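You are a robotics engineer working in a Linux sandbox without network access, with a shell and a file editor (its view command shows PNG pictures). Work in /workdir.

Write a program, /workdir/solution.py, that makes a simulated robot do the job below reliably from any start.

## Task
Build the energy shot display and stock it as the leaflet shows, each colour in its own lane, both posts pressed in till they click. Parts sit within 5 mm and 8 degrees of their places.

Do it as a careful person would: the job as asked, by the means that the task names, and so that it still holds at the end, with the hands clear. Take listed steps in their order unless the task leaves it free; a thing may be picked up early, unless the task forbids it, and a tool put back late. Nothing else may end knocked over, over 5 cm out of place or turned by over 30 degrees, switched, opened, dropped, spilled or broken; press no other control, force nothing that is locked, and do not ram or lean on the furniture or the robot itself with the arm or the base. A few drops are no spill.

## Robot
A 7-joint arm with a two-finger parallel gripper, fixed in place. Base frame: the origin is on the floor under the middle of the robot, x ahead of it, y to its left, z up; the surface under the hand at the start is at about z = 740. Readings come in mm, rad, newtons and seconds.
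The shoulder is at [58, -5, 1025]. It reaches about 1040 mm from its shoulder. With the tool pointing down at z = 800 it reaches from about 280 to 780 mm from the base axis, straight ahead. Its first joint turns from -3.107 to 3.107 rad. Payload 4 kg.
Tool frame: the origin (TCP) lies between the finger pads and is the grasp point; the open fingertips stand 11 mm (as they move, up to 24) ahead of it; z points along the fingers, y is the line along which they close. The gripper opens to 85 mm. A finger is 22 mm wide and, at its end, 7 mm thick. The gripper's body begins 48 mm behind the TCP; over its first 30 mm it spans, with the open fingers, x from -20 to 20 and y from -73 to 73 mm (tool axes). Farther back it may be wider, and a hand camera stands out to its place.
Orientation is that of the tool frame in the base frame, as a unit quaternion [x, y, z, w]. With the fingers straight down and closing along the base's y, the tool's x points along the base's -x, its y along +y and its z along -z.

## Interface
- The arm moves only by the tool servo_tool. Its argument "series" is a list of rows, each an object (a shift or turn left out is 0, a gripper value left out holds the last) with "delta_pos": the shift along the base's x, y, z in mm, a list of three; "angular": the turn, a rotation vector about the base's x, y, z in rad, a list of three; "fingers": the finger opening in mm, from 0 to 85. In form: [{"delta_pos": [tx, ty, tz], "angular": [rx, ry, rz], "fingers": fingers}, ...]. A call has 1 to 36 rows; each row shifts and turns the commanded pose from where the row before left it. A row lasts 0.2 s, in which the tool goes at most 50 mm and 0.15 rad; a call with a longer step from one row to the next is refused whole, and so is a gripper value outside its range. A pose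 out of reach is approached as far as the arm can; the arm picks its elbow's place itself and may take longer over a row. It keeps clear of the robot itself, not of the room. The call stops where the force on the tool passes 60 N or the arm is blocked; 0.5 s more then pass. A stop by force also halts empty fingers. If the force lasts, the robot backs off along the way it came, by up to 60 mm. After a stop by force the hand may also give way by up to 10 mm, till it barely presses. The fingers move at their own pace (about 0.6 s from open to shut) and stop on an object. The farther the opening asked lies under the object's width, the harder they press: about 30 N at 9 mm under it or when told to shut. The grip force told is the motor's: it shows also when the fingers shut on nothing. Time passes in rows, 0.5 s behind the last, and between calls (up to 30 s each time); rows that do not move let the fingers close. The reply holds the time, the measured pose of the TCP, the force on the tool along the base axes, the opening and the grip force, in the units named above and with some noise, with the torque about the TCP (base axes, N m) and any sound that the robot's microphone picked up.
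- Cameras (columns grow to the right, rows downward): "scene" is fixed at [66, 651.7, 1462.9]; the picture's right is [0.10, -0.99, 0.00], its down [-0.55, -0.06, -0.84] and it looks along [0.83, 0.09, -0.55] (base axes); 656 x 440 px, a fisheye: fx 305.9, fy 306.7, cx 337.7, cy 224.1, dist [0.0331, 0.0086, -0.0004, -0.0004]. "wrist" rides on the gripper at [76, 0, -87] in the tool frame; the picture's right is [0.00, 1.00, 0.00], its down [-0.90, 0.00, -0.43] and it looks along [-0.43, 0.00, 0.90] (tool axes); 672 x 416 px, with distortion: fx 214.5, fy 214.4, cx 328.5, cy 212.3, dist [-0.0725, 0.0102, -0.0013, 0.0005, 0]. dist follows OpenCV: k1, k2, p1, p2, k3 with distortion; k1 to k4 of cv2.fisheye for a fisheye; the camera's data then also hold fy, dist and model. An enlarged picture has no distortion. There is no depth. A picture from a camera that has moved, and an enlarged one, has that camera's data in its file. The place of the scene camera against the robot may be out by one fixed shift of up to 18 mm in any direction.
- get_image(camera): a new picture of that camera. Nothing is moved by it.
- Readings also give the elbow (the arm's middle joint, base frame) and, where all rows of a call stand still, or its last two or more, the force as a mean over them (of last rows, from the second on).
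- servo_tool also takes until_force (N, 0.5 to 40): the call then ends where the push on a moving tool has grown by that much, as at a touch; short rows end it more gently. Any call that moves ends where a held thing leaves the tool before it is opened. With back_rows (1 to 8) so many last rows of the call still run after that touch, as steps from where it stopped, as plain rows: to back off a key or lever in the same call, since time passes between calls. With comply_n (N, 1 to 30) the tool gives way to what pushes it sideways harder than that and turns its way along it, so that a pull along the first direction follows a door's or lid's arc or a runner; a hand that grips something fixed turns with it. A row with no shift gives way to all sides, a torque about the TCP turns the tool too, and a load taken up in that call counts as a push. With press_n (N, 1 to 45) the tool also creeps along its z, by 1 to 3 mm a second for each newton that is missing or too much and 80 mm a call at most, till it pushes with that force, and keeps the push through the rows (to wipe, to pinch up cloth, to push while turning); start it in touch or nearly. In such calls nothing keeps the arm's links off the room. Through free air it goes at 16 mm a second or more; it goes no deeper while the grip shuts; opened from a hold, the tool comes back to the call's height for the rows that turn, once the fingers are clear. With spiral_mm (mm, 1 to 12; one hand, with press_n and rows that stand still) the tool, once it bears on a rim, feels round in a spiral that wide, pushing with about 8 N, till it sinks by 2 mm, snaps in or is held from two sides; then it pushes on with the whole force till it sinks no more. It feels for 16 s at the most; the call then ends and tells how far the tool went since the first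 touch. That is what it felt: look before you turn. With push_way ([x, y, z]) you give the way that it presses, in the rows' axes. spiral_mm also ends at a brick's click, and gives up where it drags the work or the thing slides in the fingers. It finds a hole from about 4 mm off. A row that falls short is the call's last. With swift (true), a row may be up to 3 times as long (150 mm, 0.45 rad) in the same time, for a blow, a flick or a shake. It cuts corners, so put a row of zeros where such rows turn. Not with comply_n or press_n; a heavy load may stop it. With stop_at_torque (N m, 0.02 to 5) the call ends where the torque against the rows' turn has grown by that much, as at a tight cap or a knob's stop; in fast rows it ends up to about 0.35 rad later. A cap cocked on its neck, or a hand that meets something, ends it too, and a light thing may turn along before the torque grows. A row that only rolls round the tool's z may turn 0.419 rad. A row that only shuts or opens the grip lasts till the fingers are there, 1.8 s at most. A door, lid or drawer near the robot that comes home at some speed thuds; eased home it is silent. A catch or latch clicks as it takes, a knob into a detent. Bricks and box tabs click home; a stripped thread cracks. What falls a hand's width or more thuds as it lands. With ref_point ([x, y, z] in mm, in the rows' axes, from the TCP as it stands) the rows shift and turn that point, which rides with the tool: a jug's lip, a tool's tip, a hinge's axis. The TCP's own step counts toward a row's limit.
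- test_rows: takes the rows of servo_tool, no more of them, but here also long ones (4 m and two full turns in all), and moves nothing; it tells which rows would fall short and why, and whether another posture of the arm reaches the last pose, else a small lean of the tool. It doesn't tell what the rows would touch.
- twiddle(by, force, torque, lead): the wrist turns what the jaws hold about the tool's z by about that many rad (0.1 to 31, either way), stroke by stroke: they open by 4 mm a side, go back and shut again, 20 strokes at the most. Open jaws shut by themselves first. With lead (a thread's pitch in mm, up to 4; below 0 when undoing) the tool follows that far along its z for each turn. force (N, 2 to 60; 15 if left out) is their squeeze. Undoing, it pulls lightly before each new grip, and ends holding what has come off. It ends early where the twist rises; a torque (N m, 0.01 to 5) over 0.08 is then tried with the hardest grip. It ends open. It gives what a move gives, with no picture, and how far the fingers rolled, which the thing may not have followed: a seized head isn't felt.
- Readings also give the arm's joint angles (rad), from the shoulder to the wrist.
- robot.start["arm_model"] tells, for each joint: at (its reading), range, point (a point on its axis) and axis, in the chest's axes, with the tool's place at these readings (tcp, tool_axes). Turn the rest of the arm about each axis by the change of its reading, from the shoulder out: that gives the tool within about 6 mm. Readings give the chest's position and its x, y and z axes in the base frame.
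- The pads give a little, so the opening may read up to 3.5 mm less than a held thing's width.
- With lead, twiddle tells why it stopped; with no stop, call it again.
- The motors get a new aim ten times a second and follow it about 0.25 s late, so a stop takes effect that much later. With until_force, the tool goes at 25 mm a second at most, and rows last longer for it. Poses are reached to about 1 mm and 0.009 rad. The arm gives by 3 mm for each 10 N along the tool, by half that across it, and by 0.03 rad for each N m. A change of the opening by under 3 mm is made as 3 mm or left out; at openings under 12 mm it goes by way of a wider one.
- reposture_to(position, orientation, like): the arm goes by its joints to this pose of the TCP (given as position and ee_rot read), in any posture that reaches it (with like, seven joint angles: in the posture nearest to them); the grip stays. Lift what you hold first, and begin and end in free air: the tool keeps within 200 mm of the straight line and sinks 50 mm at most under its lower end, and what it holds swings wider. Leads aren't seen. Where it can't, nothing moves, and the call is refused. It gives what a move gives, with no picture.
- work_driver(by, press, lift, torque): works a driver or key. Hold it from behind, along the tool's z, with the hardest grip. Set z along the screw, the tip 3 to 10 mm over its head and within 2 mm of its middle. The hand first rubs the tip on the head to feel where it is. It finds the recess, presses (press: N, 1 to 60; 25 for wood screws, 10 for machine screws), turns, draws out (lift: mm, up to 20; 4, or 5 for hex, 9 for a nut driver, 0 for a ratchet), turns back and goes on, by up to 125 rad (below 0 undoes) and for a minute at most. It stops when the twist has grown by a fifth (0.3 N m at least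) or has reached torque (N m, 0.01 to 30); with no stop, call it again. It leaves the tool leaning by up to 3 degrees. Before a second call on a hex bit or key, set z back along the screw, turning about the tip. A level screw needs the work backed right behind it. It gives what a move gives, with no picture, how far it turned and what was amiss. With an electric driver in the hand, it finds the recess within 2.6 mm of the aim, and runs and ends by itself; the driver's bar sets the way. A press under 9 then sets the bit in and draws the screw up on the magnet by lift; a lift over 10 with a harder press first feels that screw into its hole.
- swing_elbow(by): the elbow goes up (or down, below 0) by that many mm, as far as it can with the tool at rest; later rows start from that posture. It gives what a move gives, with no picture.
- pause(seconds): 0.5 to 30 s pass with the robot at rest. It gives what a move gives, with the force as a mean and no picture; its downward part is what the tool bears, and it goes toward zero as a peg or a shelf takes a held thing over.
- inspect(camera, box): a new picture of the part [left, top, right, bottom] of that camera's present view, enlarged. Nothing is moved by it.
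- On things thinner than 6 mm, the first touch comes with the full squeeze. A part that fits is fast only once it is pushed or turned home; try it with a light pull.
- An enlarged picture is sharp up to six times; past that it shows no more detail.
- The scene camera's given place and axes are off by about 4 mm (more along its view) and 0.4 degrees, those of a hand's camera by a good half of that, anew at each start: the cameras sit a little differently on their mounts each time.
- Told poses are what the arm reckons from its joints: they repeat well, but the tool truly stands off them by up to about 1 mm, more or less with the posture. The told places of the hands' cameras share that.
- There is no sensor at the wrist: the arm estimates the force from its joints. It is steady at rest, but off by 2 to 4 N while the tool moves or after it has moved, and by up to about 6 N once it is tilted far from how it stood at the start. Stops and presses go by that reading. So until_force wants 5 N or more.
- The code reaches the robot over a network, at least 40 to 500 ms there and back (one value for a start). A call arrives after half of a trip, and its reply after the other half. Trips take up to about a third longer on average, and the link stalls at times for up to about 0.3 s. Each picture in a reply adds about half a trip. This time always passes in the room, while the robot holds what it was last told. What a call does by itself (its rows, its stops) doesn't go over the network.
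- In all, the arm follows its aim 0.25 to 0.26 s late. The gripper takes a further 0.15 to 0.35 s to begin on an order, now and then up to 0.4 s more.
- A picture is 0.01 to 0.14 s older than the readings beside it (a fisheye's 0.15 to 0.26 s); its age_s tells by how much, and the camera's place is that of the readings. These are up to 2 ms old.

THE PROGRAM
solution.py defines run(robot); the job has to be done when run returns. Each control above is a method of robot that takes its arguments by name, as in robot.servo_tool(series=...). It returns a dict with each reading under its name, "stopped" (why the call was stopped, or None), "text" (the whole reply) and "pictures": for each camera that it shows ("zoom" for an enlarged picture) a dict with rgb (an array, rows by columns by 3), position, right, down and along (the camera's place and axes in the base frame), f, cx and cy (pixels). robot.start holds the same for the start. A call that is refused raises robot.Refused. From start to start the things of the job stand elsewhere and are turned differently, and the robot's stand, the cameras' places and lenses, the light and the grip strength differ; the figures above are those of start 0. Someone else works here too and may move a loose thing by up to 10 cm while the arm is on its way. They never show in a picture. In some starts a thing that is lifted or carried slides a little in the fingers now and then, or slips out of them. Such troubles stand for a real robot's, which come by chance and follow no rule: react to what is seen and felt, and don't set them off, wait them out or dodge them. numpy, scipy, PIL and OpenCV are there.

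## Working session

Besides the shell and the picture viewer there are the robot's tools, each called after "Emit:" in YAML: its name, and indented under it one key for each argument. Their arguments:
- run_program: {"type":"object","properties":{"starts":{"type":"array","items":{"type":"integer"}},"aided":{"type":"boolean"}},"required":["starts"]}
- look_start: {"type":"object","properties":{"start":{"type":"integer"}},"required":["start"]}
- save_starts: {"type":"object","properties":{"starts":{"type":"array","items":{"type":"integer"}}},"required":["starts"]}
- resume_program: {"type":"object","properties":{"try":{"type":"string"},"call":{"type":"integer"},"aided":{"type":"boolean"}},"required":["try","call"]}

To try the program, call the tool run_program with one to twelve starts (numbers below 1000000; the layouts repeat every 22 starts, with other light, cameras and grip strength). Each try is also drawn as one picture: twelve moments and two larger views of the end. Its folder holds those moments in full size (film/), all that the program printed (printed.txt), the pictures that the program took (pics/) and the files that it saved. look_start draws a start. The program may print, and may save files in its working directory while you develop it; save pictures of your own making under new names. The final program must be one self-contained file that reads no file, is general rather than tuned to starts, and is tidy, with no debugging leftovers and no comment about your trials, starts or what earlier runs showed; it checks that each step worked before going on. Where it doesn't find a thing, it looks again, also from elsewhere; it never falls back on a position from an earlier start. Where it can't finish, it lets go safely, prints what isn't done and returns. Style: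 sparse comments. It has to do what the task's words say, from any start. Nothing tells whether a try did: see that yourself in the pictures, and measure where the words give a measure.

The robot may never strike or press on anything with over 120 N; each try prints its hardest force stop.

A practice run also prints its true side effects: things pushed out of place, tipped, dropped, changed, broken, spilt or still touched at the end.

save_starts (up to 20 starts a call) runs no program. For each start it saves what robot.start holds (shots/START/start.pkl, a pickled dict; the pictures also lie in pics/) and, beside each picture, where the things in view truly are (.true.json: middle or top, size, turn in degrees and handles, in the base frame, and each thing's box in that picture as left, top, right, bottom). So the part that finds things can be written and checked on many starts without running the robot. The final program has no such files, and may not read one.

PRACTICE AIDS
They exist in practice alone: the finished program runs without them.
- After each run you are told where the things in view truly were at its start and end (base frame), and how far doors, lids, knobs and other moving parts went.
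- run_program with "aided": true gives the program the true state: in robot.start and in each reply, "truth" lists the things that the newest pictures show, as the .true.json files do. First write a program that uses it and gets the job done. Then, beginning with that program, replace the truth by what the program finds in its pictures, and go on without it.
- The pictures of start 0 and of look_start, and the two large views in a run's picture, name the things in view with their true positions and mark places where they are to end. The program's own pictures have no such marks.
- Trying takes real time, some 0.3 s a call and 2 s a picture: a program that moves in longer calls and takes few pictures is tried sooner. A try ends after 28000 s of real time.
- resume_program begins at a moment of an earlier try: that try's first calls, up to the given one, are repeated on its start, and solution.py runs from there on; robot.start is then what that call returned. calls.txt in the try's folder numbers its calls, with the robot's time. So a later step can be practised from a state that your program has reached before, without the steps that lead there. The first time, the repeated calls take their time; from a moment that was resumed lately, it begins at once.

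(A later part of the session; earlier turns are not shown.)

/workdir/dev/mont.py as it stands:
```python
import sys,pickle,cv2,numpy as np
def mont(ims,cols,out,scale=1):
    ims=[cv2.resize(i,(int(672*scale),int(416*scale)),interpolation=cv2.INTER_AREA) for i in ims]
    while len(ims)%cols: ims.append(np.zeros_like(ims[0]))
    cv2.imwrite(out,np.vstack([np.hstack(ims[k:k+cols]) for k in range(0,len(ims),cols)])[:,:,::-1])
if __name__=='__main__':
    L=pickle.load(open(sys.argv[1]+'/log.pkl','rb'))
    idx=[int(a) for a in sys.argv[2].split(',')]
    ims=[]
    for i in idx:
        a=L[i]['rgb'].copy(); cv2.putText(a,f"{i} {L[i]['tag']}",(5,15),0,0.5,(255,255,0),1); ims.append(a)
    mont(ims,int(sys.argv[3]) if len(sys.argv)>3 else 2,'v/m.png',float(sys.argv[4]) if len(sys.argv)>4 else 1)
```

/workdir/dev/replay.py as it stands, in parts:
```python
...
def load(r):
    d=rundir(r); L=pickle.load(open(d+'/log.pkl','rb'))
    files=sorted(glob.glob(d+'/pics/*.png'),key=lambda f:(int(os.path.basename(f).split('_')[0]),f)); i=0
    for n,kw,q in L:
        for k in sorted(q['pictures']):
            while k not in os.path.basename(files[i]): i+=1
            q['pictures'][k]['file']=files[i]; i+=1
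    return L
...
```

```bash
cd /workdir/runs && cat > ../dev/brief.sh <<'E'
#!/bin/sh
# one line per step
for d in "$@"; do echo "=== $d"; grep -v '^      [cf][0-9]' /workdir/runs/$d/printed.txt | tr -s ' ' | awk '/^##/{printf "\n"} {printf "%s;", $0} END{print ""}' | sed 's/\[ /[/g; s/ \]/]/g' | cut -c1-${W:-330}; done
E
chmod +x ../dev/brief.sh; ../dev/brief.sh 012_start1 012_start2
```

```text
=== 012_start1

## yellow panel [0. 77.5]; held [0.02 -0. -0.33]; miss [0.24 0.05 11.82]; down [0.24 -0.16 -13.89] True; seen [-1.67 0.53 1.84] 0.93;
## white divider [-120. -4.]; held [-0.77 0. -0.68]; miss [0.21 0.22 11.7]; down [-0.1 0.13 -2.4] True; spiral [-0.92 -0.18 -22.5] stopped in row 10: it sank and bears again, or is held from two sides; the commanded pose is now the measured one; seen [-0.39 -0.03 0.83] 0.96;
## white divider [-40. -4.]; held [-1.35 0. 0.82]; miss [0.32 0.39 12.1]; down [-0.16 0.17 -1.31] True; spiral [-0.89 0.72 -21.89] stopped in row 10: it sank and bears again, or is held from two sides; the commanded pose is now the measured one; seen [0.01 0.19 0.04] 1.0;
## white divider [40. -4.]; held [-0.26 0. 0.2]; miss [-0.22 0.44 11.44]; down [0.39 0.09 -21.86] True; seen [0.23 0.13 0.12] 0.98;
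## white divider [120. -4.]; held [-1.1 0. 0.31]; miss [0.64 0.05 11.75]; down [0.36 0.14 -22.15] True; seen [0.48 -0.83 0.28] 0.96;
## orange bottle [-80. -4.]; held [-0.61 0. 0.32]; miss [0.12 -0.06 11.6]; down [0.27 0.11 -22.1] True; seen [-0.51 -0.19 1.17] 0.78;
## green bottle [0. -4.]; held [-0.63 0. 0.52]; miss [-0.11 0.21 11.7]; down [0.52 0.28 -22.2] True; seen [0.18 0.03 1.41] 0.85;
## purple bottle [80. -4.]; held [-0.9 0. 0.74]; miss [0.11 0.03 11.99]; down [0.62 -1.02 -21.81] False; seen [1.69 -0.56 1.14] 0.81;
## orange bottle [-80. 42.]; held [-0.49 0. -0.28]; miss [0.63 0.55 11.2]; down [-0.24 0.51 -22.] True; seen [0.49 0.27 0.91] 0.81;
## green bottle [0. 42.]; held [-0.34 0. 0.52]; miss [0.24 0.12 12.3]; down [1.15 0.61 -22.] True; seen [0.88 0.08 0.08] 0.81;
## purple bottle [80. 42.]; held [0.12 0. 0.35]; miss [0.08 0.18 12.5]; down [1.17 0.69 -21.9] True; seen [1.27 0.41 0.73] 0.81;
## orange bottle [-80. -50.]; held [-0.12 0. -0.18]; miss [0.39 0.6 11.3]; down [0.41 -0.28 -22.1] True; seen [-0.03 -0.99 0.85] 0.73;
## green bottle [0. -50.]; held [-0.37 0. -0.58]; miss [0.13 0.4 11.6]; down [0.84 -0.35 -21.8] True; seen [0.82 -0.66 1.2] 0.8;
## purple bottle [80. -50.]; held [-1.49 0. 1.55]; miss [0.51 0.38 11.6]; down [0.95 0.11 -22.] True; seen [1.48 -0.23 0.9] 0.87;
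## orange tag [-80. -90.]; held [-0.52 0. 0.52]; miss [-0.06 -0.27 11.9]; down [-0.65 1.06 -22.] True; seen [-0.09 -0.79 -0.75] 1.0;
## green tag [0. -90.]; held [-0.6 0. 0.16]; miss [-0.69 0.05 11.71]; down [-0.78 0.67 -22.2] False; seen [-0.08 -0.97 -1.12] 0.96;
## purple tag [80. -90.]; held [-0.28 0. -0.31]; miss [0.11 0.85 12.2]; down [0.04 0.66 -22.2] False; seen [0.12 -0.31 -1.14] 0.99;
## grey post [-118. 88.]; held [-1.13 0. 0.03]; miss [0.19 0.53 12.1]; down [0.69 0.6 -20.9] True; press 14 [3.1 0.21 -21.11] None; press 20 [3.07 0.23 -22.31] snap; seen [-0.92 -0.31 -0.69] 0.92;
## grey post [118. 88.]; held [-1.5 0. -0.28]; miss [1.21 0.69 12.1]; down [-0.32 0.5 -20.39] True; press 14 [1.89 0.41 -21.09] None; press 20 [1.6 0.18 -21.9] snap; seen [-0.58 0.33 -2.16] 0.93;
## red header [0. 88.]; held [0.29 0. -0.78]; miss [0.1 -0.55 12.26]; down [-0.24 -0.66 -16.93] True; seen [0.11 -0.31 -0.86] 0.99;cpu 46 clock None; .;
=== 012_start2

## yellow panel [0. 77.5]; held [0.53 0. 0.11]; miss [-0.78 -0.37 12.]; down [0.35 0.19 -22.12] True; seen [0.28 0.28 0.66] 1.0;
## white divider [-120. -4.]; held [-0.57 0. -0.09]; miss [-0.45 -0.54 12.2]; down [-0.38 -0.22 -22.] True; seen [0.18 -0.39 0.31] 0.98;
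## white divider [-40. -4.]; held [0.18 -0. -0.29]; miss [0.26 -0.39 12.4]; down [-0.33 0. -22.1] True; seen [0.45 -0.36 0.31] 0.99;
## white divider [40. -4.]; held [-0.25 -0. -0.49]; miss [0.09 -0.11 12.6]; down [-0.5 -0.07 -1.8] True; spiral [-1.7 0.33 -23.] None; seen [-1.95 2.38 -0.64] 0.92;
## white divider [120. -4.]; held [0.21 -0. 0.21]; miss [-0.53 -0.18 11.9]; down [-0.6 -0.29 -2.3] True; spiral [-3.9 -0.08 -22.9] None; seen [-2.29 -0.96 1.18] 0.98;
## orange bottle [-80. -4.]; held [-0.49 0. 0.31]; miss [0.48 0.21 11.7]; down [-0.04 0.23 -21.9] True; seen [-0.15 -0.08 1.02] 0.86;
## green bottle [0. -4.]; held [0.32 0. 0.51]; miss [-0.45 -0.23 12.2]; down [0.25 0.09 -21.9] True; seen [0.38 0.39 1.11] 0.84;
## purple bottle [80. -4.]; held [-0.26 0. 0.01]; miss [0.04 -0.16 12.3]; down [-0.05 0.51 -21.9] True; seen [-0.65 0.99 1.07] 0.75;
## orange bottle [-80. 42.]; held [-0.09 0. 0.31]; miss [-0.17 0.54 12.3]; down [0.37 -0.19 -22.2] True; seen [0.47 0.06 0.53] 0.82;
## green bottle [0. 42.]; held [-0.31 0. 0.38]; miss [-0.33 -0.27 11.9]; down [-0.33 -0.27 -22.1] True; seen [1.15 0.16 0.59] 0.76;
## purple bottle [80. 42.]; held [-0.89 -0. -0.09]; miss [-0.09 0.55 12.11]; down [0.43 0.39 -21.79] True; seen [0.8 -0.28 0.53] 0.69;
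## orange bottle [-80. -50.]; held [-0.45 0. 0.19]; miss [0.03 -0.05 12.3]; down [0.44 0.3 -22.2] True; seen [0.29 0.02 1.65] 0.85;
## green bottle [0. -50.]; held [-0.11 0. -0.09]; miss [-0.63 0.05 12.2]; down [0. -0.4 -22.3] True; seen [1.22 0.06 -1.44] 0.74;
## purple bottle [80. -50.]; held [-0.72 0. 0.07]; miss [-0.64 -0.69 11.9]; down [-0.38 0.15 -22.1] True; seen [1.43 -0.21 -0.47] 0.86;
## orange tag [-80. -90.]; held [-1.03 -0. 0.22]; miss [-0.22 -0.23 11.59]; down [0.68 -0.11 -22.01] True; seen [0.31 -1.17 -0.44] 0.99;
## green tag [0. -90.]; held [-0.44 0. 0.91]; miss [0.34 0.39 12.4]; down [-0.06 0.15 -1.5] True; spiral [-0.71 0.2 -21.97] stopped in row 10: it sank and bears again, or is held from two sides; the commanded pose is now the measured one; seen [-0.73 -1.33 -0.08] 1.0;
## purple tag [80. -90.]; held [-0.04 -0. -0.19]; miss [0.55 -0.1 12.3]; down [-0.42 -0.3 -0.4] True; spiral [0.17 0.46 -22.] stopped in row 10: it sank and bears again, or is held from two sides; the commanded pose is now the measured one; seen [-0.2 -0.73 -0.26] 0.99;
## grey post [-118. 88.]; held [-0.05 -0. -0.49]; miss [-0.6 -0.31 12.1]; down [-0.57 -0.17 -20.8] True; press 14 [2.23 -0.17 -21.1] None; press 20 [3.87 0.07 -21.39] None; press 26 [4.85 -0.03 -21.79] None; press 32 [4.01 0.25 -33.69] snap; seen [-1.61 -0.08 -0.71] 0.92;
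## grey post [118. 88.]; held [-0.35 -0. -0.09]; miss [-0.57 -0.42 12.2]; down [1.22 -0.41 -20.5] True; press 14 [3.29 -0.28 -21.1] None; press 20 [4.05 -0.31 -21.2] None; press 26 [4.86 -0.69 -21.49] None; press 32 [3.59 -0.32 -39.9] snap; seen [-1.94 -0.49 -0.69] 0.93;
## red header [0. 88.]; held [-0.37 -0. 0.21]; miss [0.12 -0.23 12.]; down [-0.27 -0.61 -16.69] True; seen [-0.14 -0.34 -1.34] 0.99;cpu 47 clock None; .;
```

View /workdir/runs/012_start1/film.png

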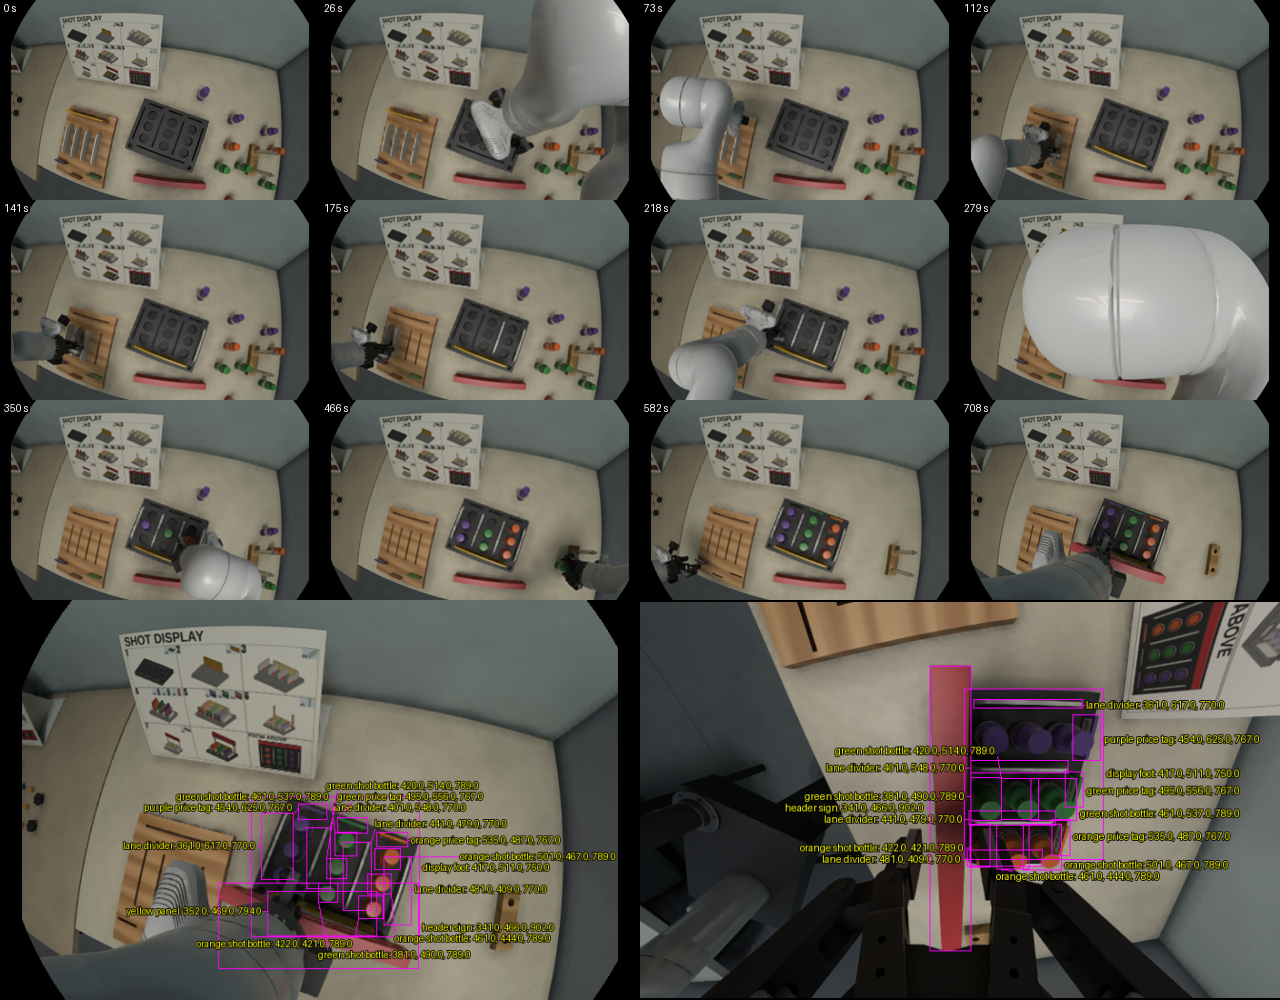

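```bash
cd /workdir/runs && sed -i 's/and not k.startswith((.joints allow., .stopped in.))/and not k.startswith(("joints allow", "stopped in"))/' ../dev/x_log.py; for s in 1 4; do awk '/## yellow/{p=1} /## white/{p=0} p' 012_start$s/printed.txt | sed 's/{"joints.*//' | cut -c1-200; done; W=200 ../dev/brief.sh 012_start0 012_start3 012_start4 012_start5 | grep -E "===|spiral|post|TROUB|LOST|panel"
```

```text
## yellow panel [ 0.  77.5]
      c23 73s servo 19  [218.6, 747.6, 868.1] F [-1.7, 1.0, 2.1] g 24.0 0.0  
      f12 c24 yellow panel n 498 sup 0.86 [ 3.   -0.84  0.  ] [0.   0.   0.02] sd [0.86 0.04 0.  ]
      c25 75s servo 5  [220.1, 745.2, 855.6] F [-1.6, 1.3, 1.5] g 24.0 0.0  
      c26 78s servo 11 {'until_force': 10} [219.7, 745.1, 812.8] F [-0.8, 2.3, 1.1] g 24.0 0.0  
      f13 c27 yellow panel n 495 sup 0.84 [-0.05 -0.06  0.  ] [0.   0.   0.04] sd [0.52 0.03 0.  ]
      c28 80s servo 3  [219.7, 745.1, 813.0] F [-1.5, 1.5, 2.3] g 5.1 27.1  
   held [ 0.02 -0.   -0.33]
      c30 82s servo 5  [219.9, 744.6, 843.5] F [-2.0, 1.5, -1.0] g 4.8 27.3  
      c31 89s servo 33  [336.2, 495.5, 923.3] F [-1.5, 0.9, -1.9] g 4.8 26.7  
      f14 c32 black foot n 1141 sup 1.00 [0.29 0.31 0.  ] [ 0.   0.  -0.1] sd [0.05 0.05 0.  ]
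      c33 92s servo 8  [336.3, 496.1, 851.9] F [-2.6, 1.3, 0.6] g 4.8 27.0  
      f15 c35 black foot n 963 sup 0.96 [-0.09 -0.35  0.  ] [0.   0.   0.01] sd [0.06 0.04 0.  ]
      c36 93s servo 3  [336.2, 496.0, 847.9] F [-0.8, 2.1, 0.1] g 4.8 26.7  
   miss [ 0.24  0.05 11.82]
      c37 96s servo 18 {'until_force': 8} [335.8, 496.9, 821.8] F [-0.5, 1.0, 2.5] g 4.8 26.3 stopped in row 13: FORCE 
   down [  0.24  -0.16 -13.89] True
      c39 98s servo 3  [336.5, 496.3, 822.1] F [-0.6, 1.5, 1.2] g 16.0 0.0  
      c40 100s servo 7  [336.1, 495.8, 864.9] F [-0.4, 1.4, -0.3] g 16.0 0.1  
      f16 c41 yellow panel n 486 sup 0.93 [-1.67  0.53  1.84] [ 0.28  0.32 -0.21] sd [0.71 0.14 1.41]
   seen [-1.67  0.53  1.84] 0.93
## yellow panel [ 0.  77.5]
      c23 78s servo 19  [292.6, 721.3, 866.3] F [0.4, -0.9, 1.5] g 23.5 0.1  
      f12 c24 yellow panel n 481 sup 0.77 [11.01  0.56  0.  ] [ 0.    0.   -0.05] sd [0.87 0.04 0.  ]
      c25 80s servo 5  [300.6, 713.4, 854.6] F [-0.3, -0.5, 2.4] g 23.5 0.1  
      c26 83s servo 11 {'until_force': 10} [300.1, 713.9, 812.1] F [0.3, -0.7, 3.8] g 23.5 0.1  
      f13 c27 yellow panel n 492 sup 0.84 [-6.04 -0.4   0.  ] [0.   0.   0.08] sd [0.51 0.03 0.  ]
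      c28 85s servo 3  [300.1, 714.0, 812.4] F [0.2, -0.7, 3.9] g 4.9 37.2  
   held [-4.4   0.    3.51]
      c30 88s servo 5  [300.1, 713.5, 842.3] F [0.7, -0.4, 0.3] g 4.9 37.7  
      c31 96s servo 35  [430.7, 474.0, 922.3] F [1.0, -1.8, -1.7] g 4.9 37.5  
      f14 c32 black foot n 1148 sup 0.97 [-0.07 -0.36  0.  ] [ 0.    0.   -0.05] sd [0.05 0.05 0.  ]
      c33 98s servo 8  [429.7, 473.2, 851.3] F [-0.1, -0.6, -0.8] g 4.9 37.5  
      f15 c35 black foot n 952 sup 0.96 [-0.27  0.22  0.  ] [0.   0.   0.03] sd [0.06 0.04 0.  ]
      c36 101s servo 3  [429.8, 473.4, 847.3] F [1.1, -0.5, -0.9] g 4.9 37.6  
   miss [ 0.56 -0.06 11.81]
      c37 104s servo 18 {'until_force': 8} [430.3, 474.0, 821.0] F [0.3, -1.0, -0.6] g 4.9 37.8 stopped in row 14: FORCE 
   down [ -0.43  -0.87 -13.95] True
      c39 107s servo 3  [429.9, 473.0, 821.2] F [-0.1, 0.0, -2.0] g 15.9 0.0  
      c40 109s servo 7  [430.1, 473.1, 862.4] F [0.4, 0.0, -2.7] g 15.9 0.0  
      f16 c41 yellow panel n 466 sup 0.95 [-3.19 -0.3   8.21] [0.08 1.39 0.05] sd [0.74 0.12 2.21]
   seen [-3.19 -0.3   8.21] 0.95
=== 012_start0
## yellow panel [0. 77.5]; held [0.24 -0. -0.52]; miss [-0.06 -0.25 12.23]; down [-0.05 -0.1 -22.49] True; seen [-0.1 -0.04 -1.77] 0.96;
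## grey post [-118. 88.]; held [0.66 -0. -0.44]; miss [0.08 0.02 11.7]; down [0.08 0.53 0.1] True; spiral [4.12 0.04 -20.98] stopped in row 10: it sank and bears again, or is held from two sides; the 
## grey post [118. 88.]; held [-0.31 0. -0.14]; miss [-0.51 0.93 11.6]; down [0.21 0.15 -20.9] True; press 14 [2.01 0.12 -20.8] None; press 20 [3.31 0.14 -21.1] None; press 26 [3.33 -0.14 -22.3] snap;
=== 012_start3
## yellow panel [0. 77.5]; held [-0.19 0. -0.96]; miss [0.25 -0.52 11.65]; down [-0.41 0.12 -21.83] True; seen [0.29 0.6 -2.42] 0.98;
## white divider [120. -4.]; held [-0.3 -0. 0.53]; miss [-0.57 0.07 11.5]; down [-0.81 0.28 -2.] True; spiral [-2.4 0.32 -22.38] stopped in row 10: it sank and bears again, or is held from two sides; 
## grey post [-118. 88.]; held [-0.58 0. -0.67]; miss [-0.31 -0.23 12.]; down [0.25 -0.25 -0.3] True; spiral [1.5 -0.27 -22.4] None; press 14 [0.25 -0.38 -23.6] snap; seen [-2.09 -0.45 -0.25] 0.93;
## grey post [118. 88.]; held [-0. 0. -0.17]; miss [-0.07 0.03 12.]; down [0.21 -0. -20.8] True; press 14 [2.52 -0.33 -20.8] None; press 20 [5.61 -0.45 -21.29] None; press 26 [3.72 -0.43 -27.49] snap;
=== 012_start4
## yellow panel [0. 77.5]; held [-4.4 0. 3.51]; miss [0.56 -0.06 11.81]; down [-0.43 -0.87 -13.95] True; seen [-3.19 -0.3 8.21] 0.95;
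## purple tag [80. -90.]; held [-0.41 0. 0.3]; miss [0.03 -0.26 11.9]; down [-0.17 0.37 -0.81] True; spiral [-0.15 0.65 -21.41] None; seen [-0.99 -0.5 -0.29] 0.99;
## grey post [-118. 88.]; held [0.29 0. -0.8]; miss [0.02 -0.13 12.4]; down [-0.72 0.44 0.] True; spiral [0.7 -1.1 -6.78] stopped in row 10: it sank and bears again, or is held from two sides; the com
## grey post [118. 88.]; held [-0.09 -0. 0.7]; miss [-0.93 0. 12.2]; down [0.23 -0.16 -0.2] True; spiral [-0.19 1.69 -5.77] stopped in row 10: it sank and bears again, or is held from two sides; the c
=== 012_start5
## yellow panel [0. 77.5]; held [0.38 0. 1.22]; miss [-0.52 -0.19 12.45]; down [0.89 0.1 -22.11] True; seen [-0.33 -0.74 0.56] 0.97;
## green tag [0. -90.]; held [-0.83 0. 0.78]; miss [-0.26 0.09 11.81]; down [-0.55 0.22 -1.69] True; spiral [-0.47 0.48 -22.3] None; seen [0.11 -1.02 -0.64] 0.98;
## grey post [-118. 88.]; held [0.03 0. 0.08]; miss [-0.74 -0.6 12.2]; down [0.03 0.01 -20.5] True; press 14 [2.55 -0.22 -20.8] None; press 20 [4.58 0.2 -21.29] None; press 26 [5.71 -0.02 -27.79] None
## grey post [118. 88.]; held [-0.39 0. -0.52]; miss [-0.48 0.12 11.9]; down [0.34 0.94 -20.6] True; press 14 [1.62 0.46 -20.9] None; press 20 [1.21 0.41 -21.9] snap; seen [-0.62 -0.2 -1.1] 0.91;
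```

```bash
cd /workdir/dev && cat > t_truth.py <<'E'
import sys,replay,numpy as np
from scipy.spatial.transform import Rotation as R
np.set_printoptions(precision=1,suppress=True,linewidth=200)
L=replay.load(sys.argv[1])
for i in range(int(sys.argv[2]),int(sys.argv[3])):
    n,kw,q=L[i]
    if q['pictures']:
        for t in q.get('truth',[]):
            if sys.argv[4] in t['name']: print(i,n,{k:v for k,v in t.items() if k not in('box','name')})
    elif 'ee_rot' in q: print(i,'   z axis',R.from_quat(q['ee_rot']).as_matrix()[:,2].round(3).tolist(),q['moment'])
E
python3 t_truth.py 012:1 22 43 panel | cut -c1-260
```

```text
22 get_image {'centre': [200.0, 769.0, 782.0], 'size': [190.0, 5.0, 82.0], 'yaw': -51.0, 'tilt': 0, 'foot_top_z': [741.0, 823.0]}
23    z axis [-0.302, 0.371, -0.878] [-0.13, -0.22, 0.03]
24 get_image {'centre': [200.0, 769.0, 782.0], 'size': [190.0, 5.0, 82.0], 'yaw': -51.0, 'tilt': 0, 'foot_top_z': [741.0, 823.0]}
25    z axis [-0.302, 0.371, -0.878] [-0.17, -0.31, 0.01]
26    z axis [-0.302, 0.371, -0.878] [-0.28, -0.06, 0.06]
27 inspect {'centre': [200.0, 769.0, 782.0], 'size': [190.0, 5.0, 82.0], 'yaw': -51.0, 'tilt': 0, 'foot_top_z': [741.0, 823.0]}
28    z axis [-0.3, 0.374, -0.878] [-0.25, -0.19, 0.03]
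29 inspect {'centre': [200.0, 769.0, 782.0], 'size': [190.0, 5.0, 82.0], 'yaw': -51.0, 'tilt': 0, 'foot_top_z': [741.0, 823.0]}
30    z axis [-0.297, 0.374, -0.879] [0.05, -0.36, 0.01]
31    z axis [0.239, -0.418, -0.877] [-0.15, -0.16, 0.15]
32 get_image {'centre': [351.0, 469.0, 892.0], 'size': [190.0, 5.0, 82.0], 'yaw': 120.0, 'tilt': 0, 'foot_top_z': [851.0, 934.0]}
33    z axis [0.238, -0.413, -0.879] [-0.12, -0.4, 0.18]
34 inspect {'centre': [351.0, 470.0, 821.0], 'size': [190.0, 5.0, 82.0], 'yaw': 120.0, 'tilt': 0, 'foot_top_z': [780.0, 862.0]}
35 inspect {'centre': [351.0, 470.0, 821.0], 'size': [190.0, 5.0, 82.0], 'yaw': 120.0, 'tilt': 0, 'foot_top_z': [780.0, 862.0]}
36    z axis [0.238, -0.413, -0.879] [-0.24, -0.13, -0.04]
37    z axis [0.246, -0.423, -0.872] [-0.17, 0.0, -0.03]
38 inspect {'centre': [352.0, 469.0, 794.0], 'size': [190.0, 5.0, 82.0], 'yaw': 120.0, 'tilt': 7, 'foot_top_z': [742.0, 846.0]}
39    z axis [0.239, -0.419, -0.876] [-0.35, 0.02, -0.07]
40    z axis [0.239, -0.419, -0.876] [-0.31, -0.17, -0.02]
41 inspect {'centre': [352.0, 469.0, 794.0], 'size': [190.0, 5.0, 82.0], 'yaw': 120.0, 'tilt': 7, 'foot_top_z': [742.0, 846.0]}
42    z axis [0.003, -0.001, -1.0] [-0.12, -0.16, -0.08]
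```

```bash
cd /workdir/dev && python3 replay.py 012:4 12,13,15,16 2 1
```

```text
12 ('panel', 'yellow') 481 0.77 [11.01  0.56  0.  ] [ 0.    0.   -0.05]
13 ('panel', 'yellow') 492 0.84 [-6.04 -0.4   0.  ] [0.   0.   0.08]
15 ('foot', 'black') 952 0.96 [-0.27  0.22  0.  ] [0.   0.   0.03]
16 ('panel', 'yellow') 466 0.95 [-3.19 -0.3   8.21] [0.08 1.39 0.05]
```

View /workdir/v/m.png

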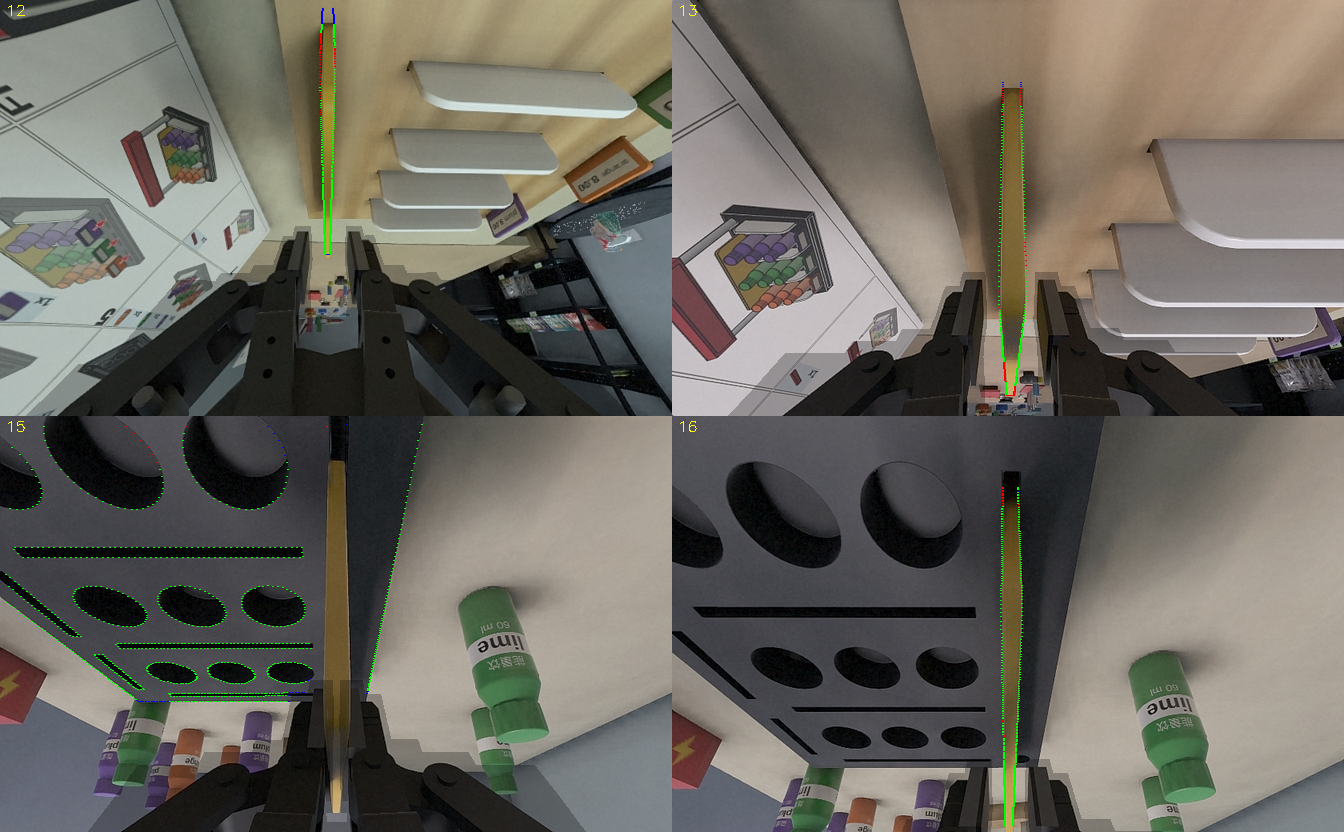

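```bash
cd /workdir/dev && cat > t_events.py <<'E'
"""aided runs: things that move without the hand, and things that shift in the hand"""
import sys,glob,pickle,numpy as np
from scipy.spatial.transform import Rotation as R
np.set_printoptions(precision=1,suppress=True,linewidth=200)
for d in sorted(glob.glob('/workdir/runs/'+sys.argv[1]+'*')):
    L=pickle.load(open(d+'/log.pkl','rb')); print(d.split('/')[-1]); known=[]; inhand=None
    for i,(n,kw,q) in enumerate(L):
        if 'ee_rot' in q: P=np.array(q['position']); M=R.from_quat(q['ee_rot']).as_matrix(); F=q['finger_force']
        if q.get('heard') and 'press_n' not in kw: print('  heard',i,q['heard'])
        if F<5: inhand=None
        if not q['pictures']: continue
        T=q.get('truth',[])
        held=None
        if F>5 and T:
            t=min(T,key=lambda t:np.linalg.norm(t['centre']-P))
            if np.linalg.norm(t['centre']-P)<52:
                held=t; loc=M.T@(t['centre']-P)
                if inhand is None: inhand=loc
                elif np.abs(loc-inhand).max()>1.8 or t['tilt']>1: print('  slide',i,t['name'],loc-inhand,t['tilt']); inhand=loc
        for t in T:
            c=np.array(t['centre'])
            old=[k for k in known if k[0]==t['name']]
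            dmin=min([np.linalg.norm(k[1]-c) for k in old]+[999])
            if dmin>2.5:
                known.append((t['name'],c))
                if i>22 and t is not held and 'purple shot' not in t['name'] and 'post' not in t['name']: print('  moved',i,t['name'],c,round(dmin),t['tilt'])
E
python3 t_events.py 012; grep -h "grey post" ../runs/012_start*/printed.txt | head -0; W=600 ./brief.sh 012_start0 012_start4 012_start5 | grep post | sed 's/stopped in row 10: it sank and bears again, or is held from two sides; the commanded pose is now the measured one/SANK/'
```

```text
012_start0
012_start1
  slide 38 yellow panel [-2.2 -0.5 -2. ] 7
  slide 340 purple price tag [-0.7 -0.9 -0.1] 2
012_start2
  slide 306 orange price tag [ 0.6 -1.8 -0.1] 1
  slide 323 green price tag [ 2.3 -1.1 -0.2] 0
  slide 346 purple price tag [ 1.1 -1.9  0.5] 0
012_start3
  slide 129 orange shot bottle [-1.1 -0.2  2.2] 1
  slide 338 purple price tag [-0.5 -1.9 -0.1] 1
012_start4
  slide 38 yellow panel [-3.6  0.9 -1.1] 7
  moved 396 yellow panel [454. 445. 794.] 3 7
012_start5
## grey post [-118. 88.]; held [0.66 -0. -0.44]; miss [0.08 0.02 11.7]; down [0.08 0.53 0.1] True; spiral [4.12 0.04 -20.98] SANK; press 14 [6.59 -0.46 -21.06] None; press 20 [7.89 -0.61 -21.35] None; press 26 [8.28 -0.7 -21.55] None; press 32 [7.92 -1.35 -35.67] snap; seen [-0.68 -0.51 -0.83] 0.94;
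## grey post [118. 88.]; held [-0.31 0. -0.14]; miss [-0.51 0.93 11.6]; down [0.21 0.15 -20.9] True; press 14 [2.01 0.12 -20.8] None; press 20 [3.31 0.14 -21.1] None; press 26 [3.33 -0.14 -22.3] snap; seen [-0.47 -0.51 -1.05] 0.9;
## grey post [-118. 88.]; held [0.29 0. -0.8]; miss [0.02 -0.13 12.4]; down [-0.72 0.44 0.] True; spiral [0.7 -1.1 -6.78] SANK; press 14 [2.27 -0.74 -21.99] None; press 20 [2.04 0.05 -23.29] snap; seen [-1. -0.32 -1.66] 0.95;
## grey post [118. 88.]; held [-0.09 -0. 0.7]; miss [-0.93 0. 12.2]; down [0.23 -0.16 -0.2] True; spiral [-0.19 1.69 -5.77] SANK; press 14 [0.73 0.98 -21.56] None; press 20 [2.24 -1.06 -22.78] snap; seen [-0.41 0.16 -1.78] 0.92;
## grey post [-118. 88.]; held [0.03 0. 0.08]; miss [-0.74 -0.6 12.2]; down [0.03 0.01 -20.5] True; press 14 [2.55 -0.22 -20.8] None; press 20 [4.58 0.2 -21.29] None; press 26 [5.71 -0.02 -27.79] None; press 32 [3.83 -0.05 -47.5] snap; seen [-1.17 0.23 -0.99] 0.9;
## grey post [118. 88.]; held [-0.39 0. -0.52]; miss [-0.48 0.12 11.9]; down [0.34 0.94 -20.6] True; press 14 [1.62 0.46 -20.9] None; press 20 [1.21 0.41 -21.9] snap; seen [-0.62 -0.2 -1.1] 0.91;
```

```bash
cd /workdir/runs; for s in 1 2 3; do grep -n -B7 "spiral \[" 012_start$s/printed.txt | sed 's/{"joints.*//; s/the commanded.*//' | cut -c1-170 | head -18; done
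```

```text
54-      c52 120s servo 8  [482.0, 409.7, 829.3] F [-0.3, 1.9, 1.0] g 4.8 26.2  
55-      f20 c54 black foot n 435 sup 0.91 [-0.35 -0.28  0.  ] [ 0.    0.   -0.03] sd [0.08 0.03 0.  ]
56-      c55 122s servo 3  [481.8, 409.7, 825.3] F [-0.8, 0.9, 0.8] g 4.8 26.5  
57-   miss [ 0.21  0.22 11.7 ]
58-      c56 124s servo 18 {'until_force': 8} [481.7, 409.4, 811.2] F [-0.8, 2.0, 0.8] g 4.8 26.4 stopped in row 9: FORCE 
59-   down [-0.1   0.13 -2.4 ] True
60-      c58 132s servo 10 {'press_n': 8, 'spiral_mm': 4} [481.1, 408.5, 791.1] F [-1.4, 1.8, 1.8] g 4.8 26.5 stopped in row 10: it sank and bears again, or is held from 
61:   spiral [ -0.92  -0.18 -22.5 ] stopped in row 10: it sank and bears again, or is held from two sides; 
--
77-      c73 156s servo 8  [442.4, 479.3, 831.1] F [-0.4, 1.7, 0.8] g 4.8 25.9  
78-      f25 c75 black foot n 558 sup 0.87 [-0.39 -0.01  0.  ] [ 0.    0.   -0.02] sd [0.05 0.03 0.  ]
79-      c76 158s servo 3  [442.2, 479.3, 827.2] F [-0.7, 1.6, 0.7] g 4.8 27.2  
80-   miss [ 0.32  0.39 12.1 ]
81-      c77 160s servo 19 {'until_force': 8} [441.6, 478.8, 813.8] F [-1.4, 0.2, 0.8] g 4.8 26.1 stopped in row 9: FORCE 
82-   down [-0.16  0.17 -1.31] True
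83-      c79 164s servo 10 {'press_n': 8, 'spiral_mm': 4} [441.4, 479.0, 793.2] F [-0.6, 0.8, 1.0] g 4.8 25.8 stopped in row 10: it sank and bears again, or is held from 
84:   spiral [ -0.89   0.72 -21.89] stopped in row 10: it sank and bears again, or is held from two sides; 
96-      c90 173s servo 8  [451.8, 276.7, 830.7] F [-1.7, -2.4, -0.2] g 4.8 35.8  
97-      f30 c92 black foot n 506 sup 0.71 [-0.39  0.25  0.  ] [ 0.    0.   -0.03] sd [0.05 0.03 0.  ]
98-      c93 174s servo 3  [451.9, 276.9, 827.1] F [-1.9, 0.3, -1.2] g 4.8 36.3  
99-   miss [ 0.09 -0.11 12.6 ]
100-      c94 177s servo 19 {'until_force': 8} [451.1, 276.3, 812.7] F [-0.6, 1.1, -1.5] g 4.8 36.0 stopped in row 9: FORCE 
101-   down [-0.5  -0.07 -1.8 ] True
102-      c96 195s servo 10 {'press_n': 8, 'spiral_mm': 4} [449.7, 275.6, 791.5] F [-1.4, -1.6, 8.3] g 5.1 36.3  {'the tool went since the first touch': [-1.3, -0.9, -0.8
103:   spiral [ -1.7    0.33 -23.  ] None
--
120-      c112 221s servo 8  [503.7, 216.4, 831.4] F [-1.2, -0.3, 0.3] g 4.8 35.9  
121-      f35 c114 black foot n 282 sup 0.68 [-0.38  0.21  0.  ] [0.   0.   0.03] sd [0.1  0.06 0.  ]
122-      c115 222s servo 3  [503.2, 215.7, 827.1] F [0.0, 0.2, 1.7] g 4.8 36.2  
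123-   miss [-0.53 -0.18 11.9 ]
124-      c116 225s servo 18 {'until_force': 8} [503.4, 215.1, 812.9] F [-2.2, -0.9, -0.5] g 4.8 35.7 stopped in row 9: FORCE 
125-   down [-0.6  -0.29 -2.3 ] True
126-      c118 243s servo 10 {'press_n': 8, 'spiral_mm': 4} [500.6, 213.0, 792.3] F [-2.1, -2.1, 9.4] g 5.1 35.7  {'the tool went since the first touch': [-3.0, -2.3, -0.
127:   spiral [ -3.9   -0.08 -22.9 ] None
--
117-      c109 245s servo 8  [512.1, 237.4, 824.7] F [0.0, -0.4, 1.0] g 4.8 27.3  
118-      f35 c111 black foot n 287 sup 0.86 [-0.19 -0.04  0.  ] [ 0.    0.   -0.03] sd [0.1  0.05 0.  ]
119-      c112 248s servo 3  [511.9, 236.5, 820.7] F [1.3, -0.5, 0.6] g 4.8 26.9  
120-   miss [-0.57  0.07 11.5 ]
121-      c113 251s servo 18 {'until_force': 8} [510.9, 236.5, 807.2] F [0.7, -0.5, 0.2] g 4.8 26.9 stopped in row 9: FORCE 
122-   down [-0.81  0.28 -2.  ] True
123-      c115 255s servo 10 {'press_n': 8, 'spiral_mm': 4} [510.4, 236.5, 786.8] F [0.7, 1.3, 1.6] g 4.8 27.0 stopped in row 10: it sank and bears again, or is held from
124:   spiral [ -2.4    0.32 -22.38] stopped in row 10: it sank and bears again, or is held from two sides; 
--
392-      c358 743s servo 8  [399.4, 467.1, 901.8] F [-1.0, 0.2, 0.3] g 16.1 26.1  
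393-      f100 c360 black foot n 198 sup 0.39 [ 1.46 -0.39  0.  ] [0.   0.   0.13] sd [0.23 0.19 0.  ]
394-      c361 745s servo 3  [400.3, 467.8, 898.0] F [0.1, -1.5, 0.5] g 16.1 25.7  
395-   miss [-0.31 -0.23 12.  ]
396-      c362 748s servo 19 {'until_force': 8} [400.7, 468.2, 885.7] F [0.4, -1.1, -0.5] g 16.1 25.6 stopped in row 9: FORCE 
397-   down [ 0.25 -0.25 -0.3 ] True
398-      c364 768s servo 10 {'press_n': 8, 'spiral_mm': 4} [401.4, 468.2, 863.6] F [-0.8, -0.7, 7.9] g 15.6 25.9  {'the tool went since the first touch': [0.4, 0.6, -1.4
399:   spiral [  1.5   -0.27 -22.4 ] None
```

```bash
cd /workdir/dev && grep -E "^##|^      f" ../runs/012_start4/printed.txt | grep -A2 "^##" | grep -v "^--" | cut -c1-110 | grep -E "divider|tag|post|header" | grep -v "##" | awk '{printf "%s %s %s sup %s | ", $1,$2,$4,$8}'; python3 replay.py 012:4 32,33,c306,c358,c361,c368 2 1
```

```text
f17 c43 divider sup 1.00 | f18 c46 divider sup 0.90 | f22 c62 divider sup 1.00 | f23 c65 divider sup 0.86 | f27 c81 divider sup 1.00 | f28 c84 divider sup 0.89 | f32 c100 divider sup 1.00 | f33 c103 divider sup 0.90 | f82 c290 tag sup 0.94 | f83 c293 tag sup 0.91 | f87 c309 tag sup 0.95 | f88 c312 tag sup 0.92 | f92 c328 tag sup 0.95 | f93 c331 tag sup 0.94 | f97 c350 post sup 0.82 | f98 c353 post sup 0.96 | f102 c374 post sup 0.86 | f103 c377 post sup 0.97 | f107 c398 header sup 0.98 | f108 c401 header sup 0.99 | 32 ('divider', 'white') 281 1.0 [0.37 0.09 0.  ] [ 0.   0.  -0.1]
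33 ('divider', 'white') 251 0.9 [-0.07 -0.12  0.  ] [0.   0.   0.03]Traceback (most recent call last):
  File "/workdir/dev/replay.py", line 52, in <module>
    q=load(a[1])[int(grp[1:])][2]; im=np.uint8(255*(list(withrgb(q)['pictures'].values())[0]['rgb']/255)**0.75)
                                                    ~~~~~~~~~~~~~~~~~~~~~~~~~~~~~~~~~~~~~^^^
IndexError: list index out of range
```

View /workdir/v/m.png

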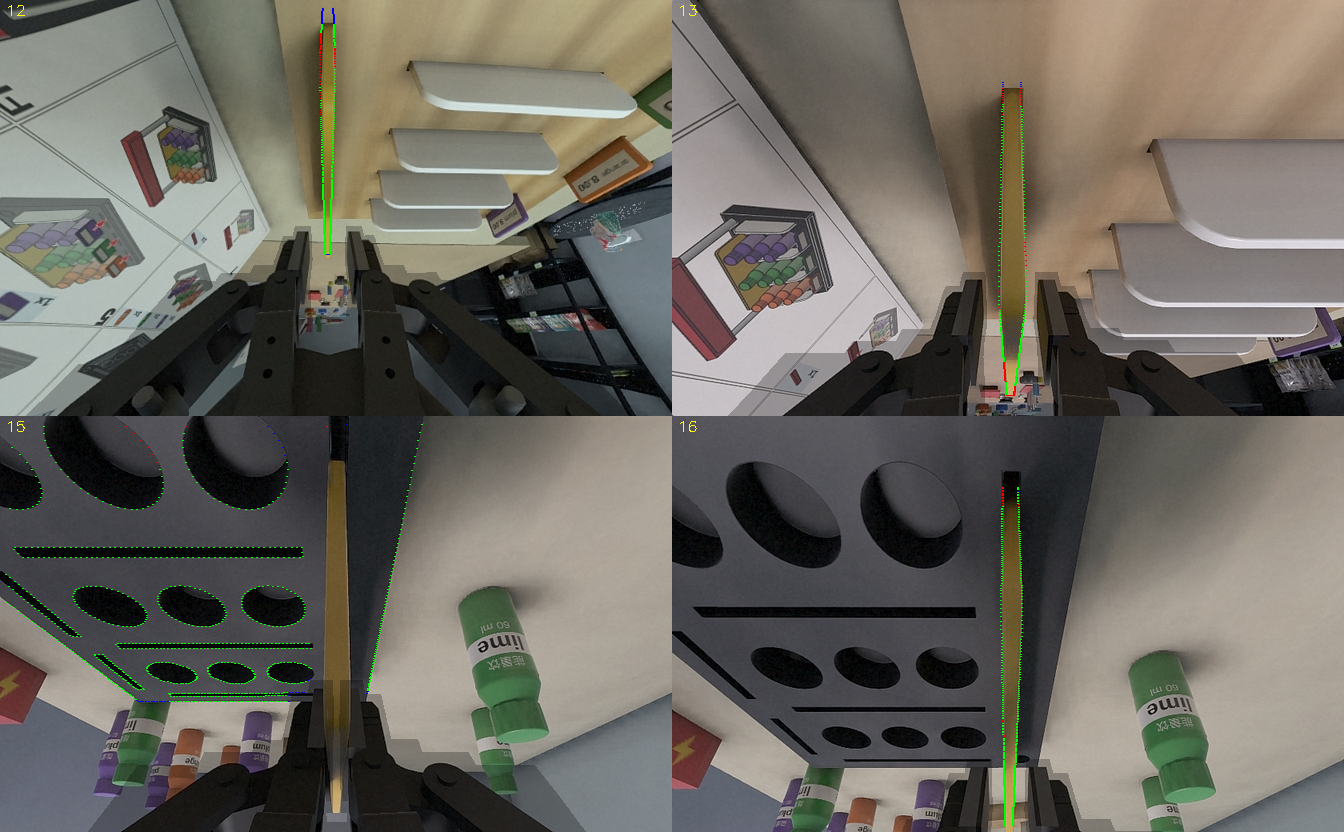

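```bash
cd /workdir/dev && python3 replay.py 012:4 32,33,35,92,93,95,97,98,100,107,108,110 3 0.75
```

```text
32 ('divider', 'white') 281 1.0 [0.37 0.09 0.  ] [ 0.   0.  -0.1]
33 ('divider', 'white') 251 0.9 [-0.07 -0.12  0.  ] [0.   0.   0.03]
35 ('foot', 'black') 360 0.88 [-0.58  0.08  0.  ] [ 0.    0.   -0.06]
92 ('tag', 'purple') 129 0.95 [-0.38  0.49  0.  ] [0. 0. 0.]
93 ('tag', 'purple') 127 0.94 [ 0.53 -0.21  0.  ] [ 0.    0.   -0.15]
95 ('foot', 'black') 110 0.78 [ 0.12 -0.78  0.  ] [0.   0.   0.02]
97 ('post', 'grey') 266 0.82 [-0.44 -0.02  0.  ] [ 0.  0. -0.]
98 ('post', 'grey') 280 0.96 [-0.16 -0.22  0.  ] [ 0.    0.   -0.03]
100 ('foot', 'black') 198 0.65 [-0.88 -0.45  0.  ] [0.   0.   0.04]
107 ('header', 'red') 275 0.98 [0.65 0.54 0.  ] [0.   0.   0.11]
108 ('header', 'red') 147 0.99 [-0.5  -0.03  0.  ] [ 0.    0.   -0.04]
110 ('foot', 'black') 76 1.0 [-0.23 -0.24  0.  ] [0.   0.   0.05]
```

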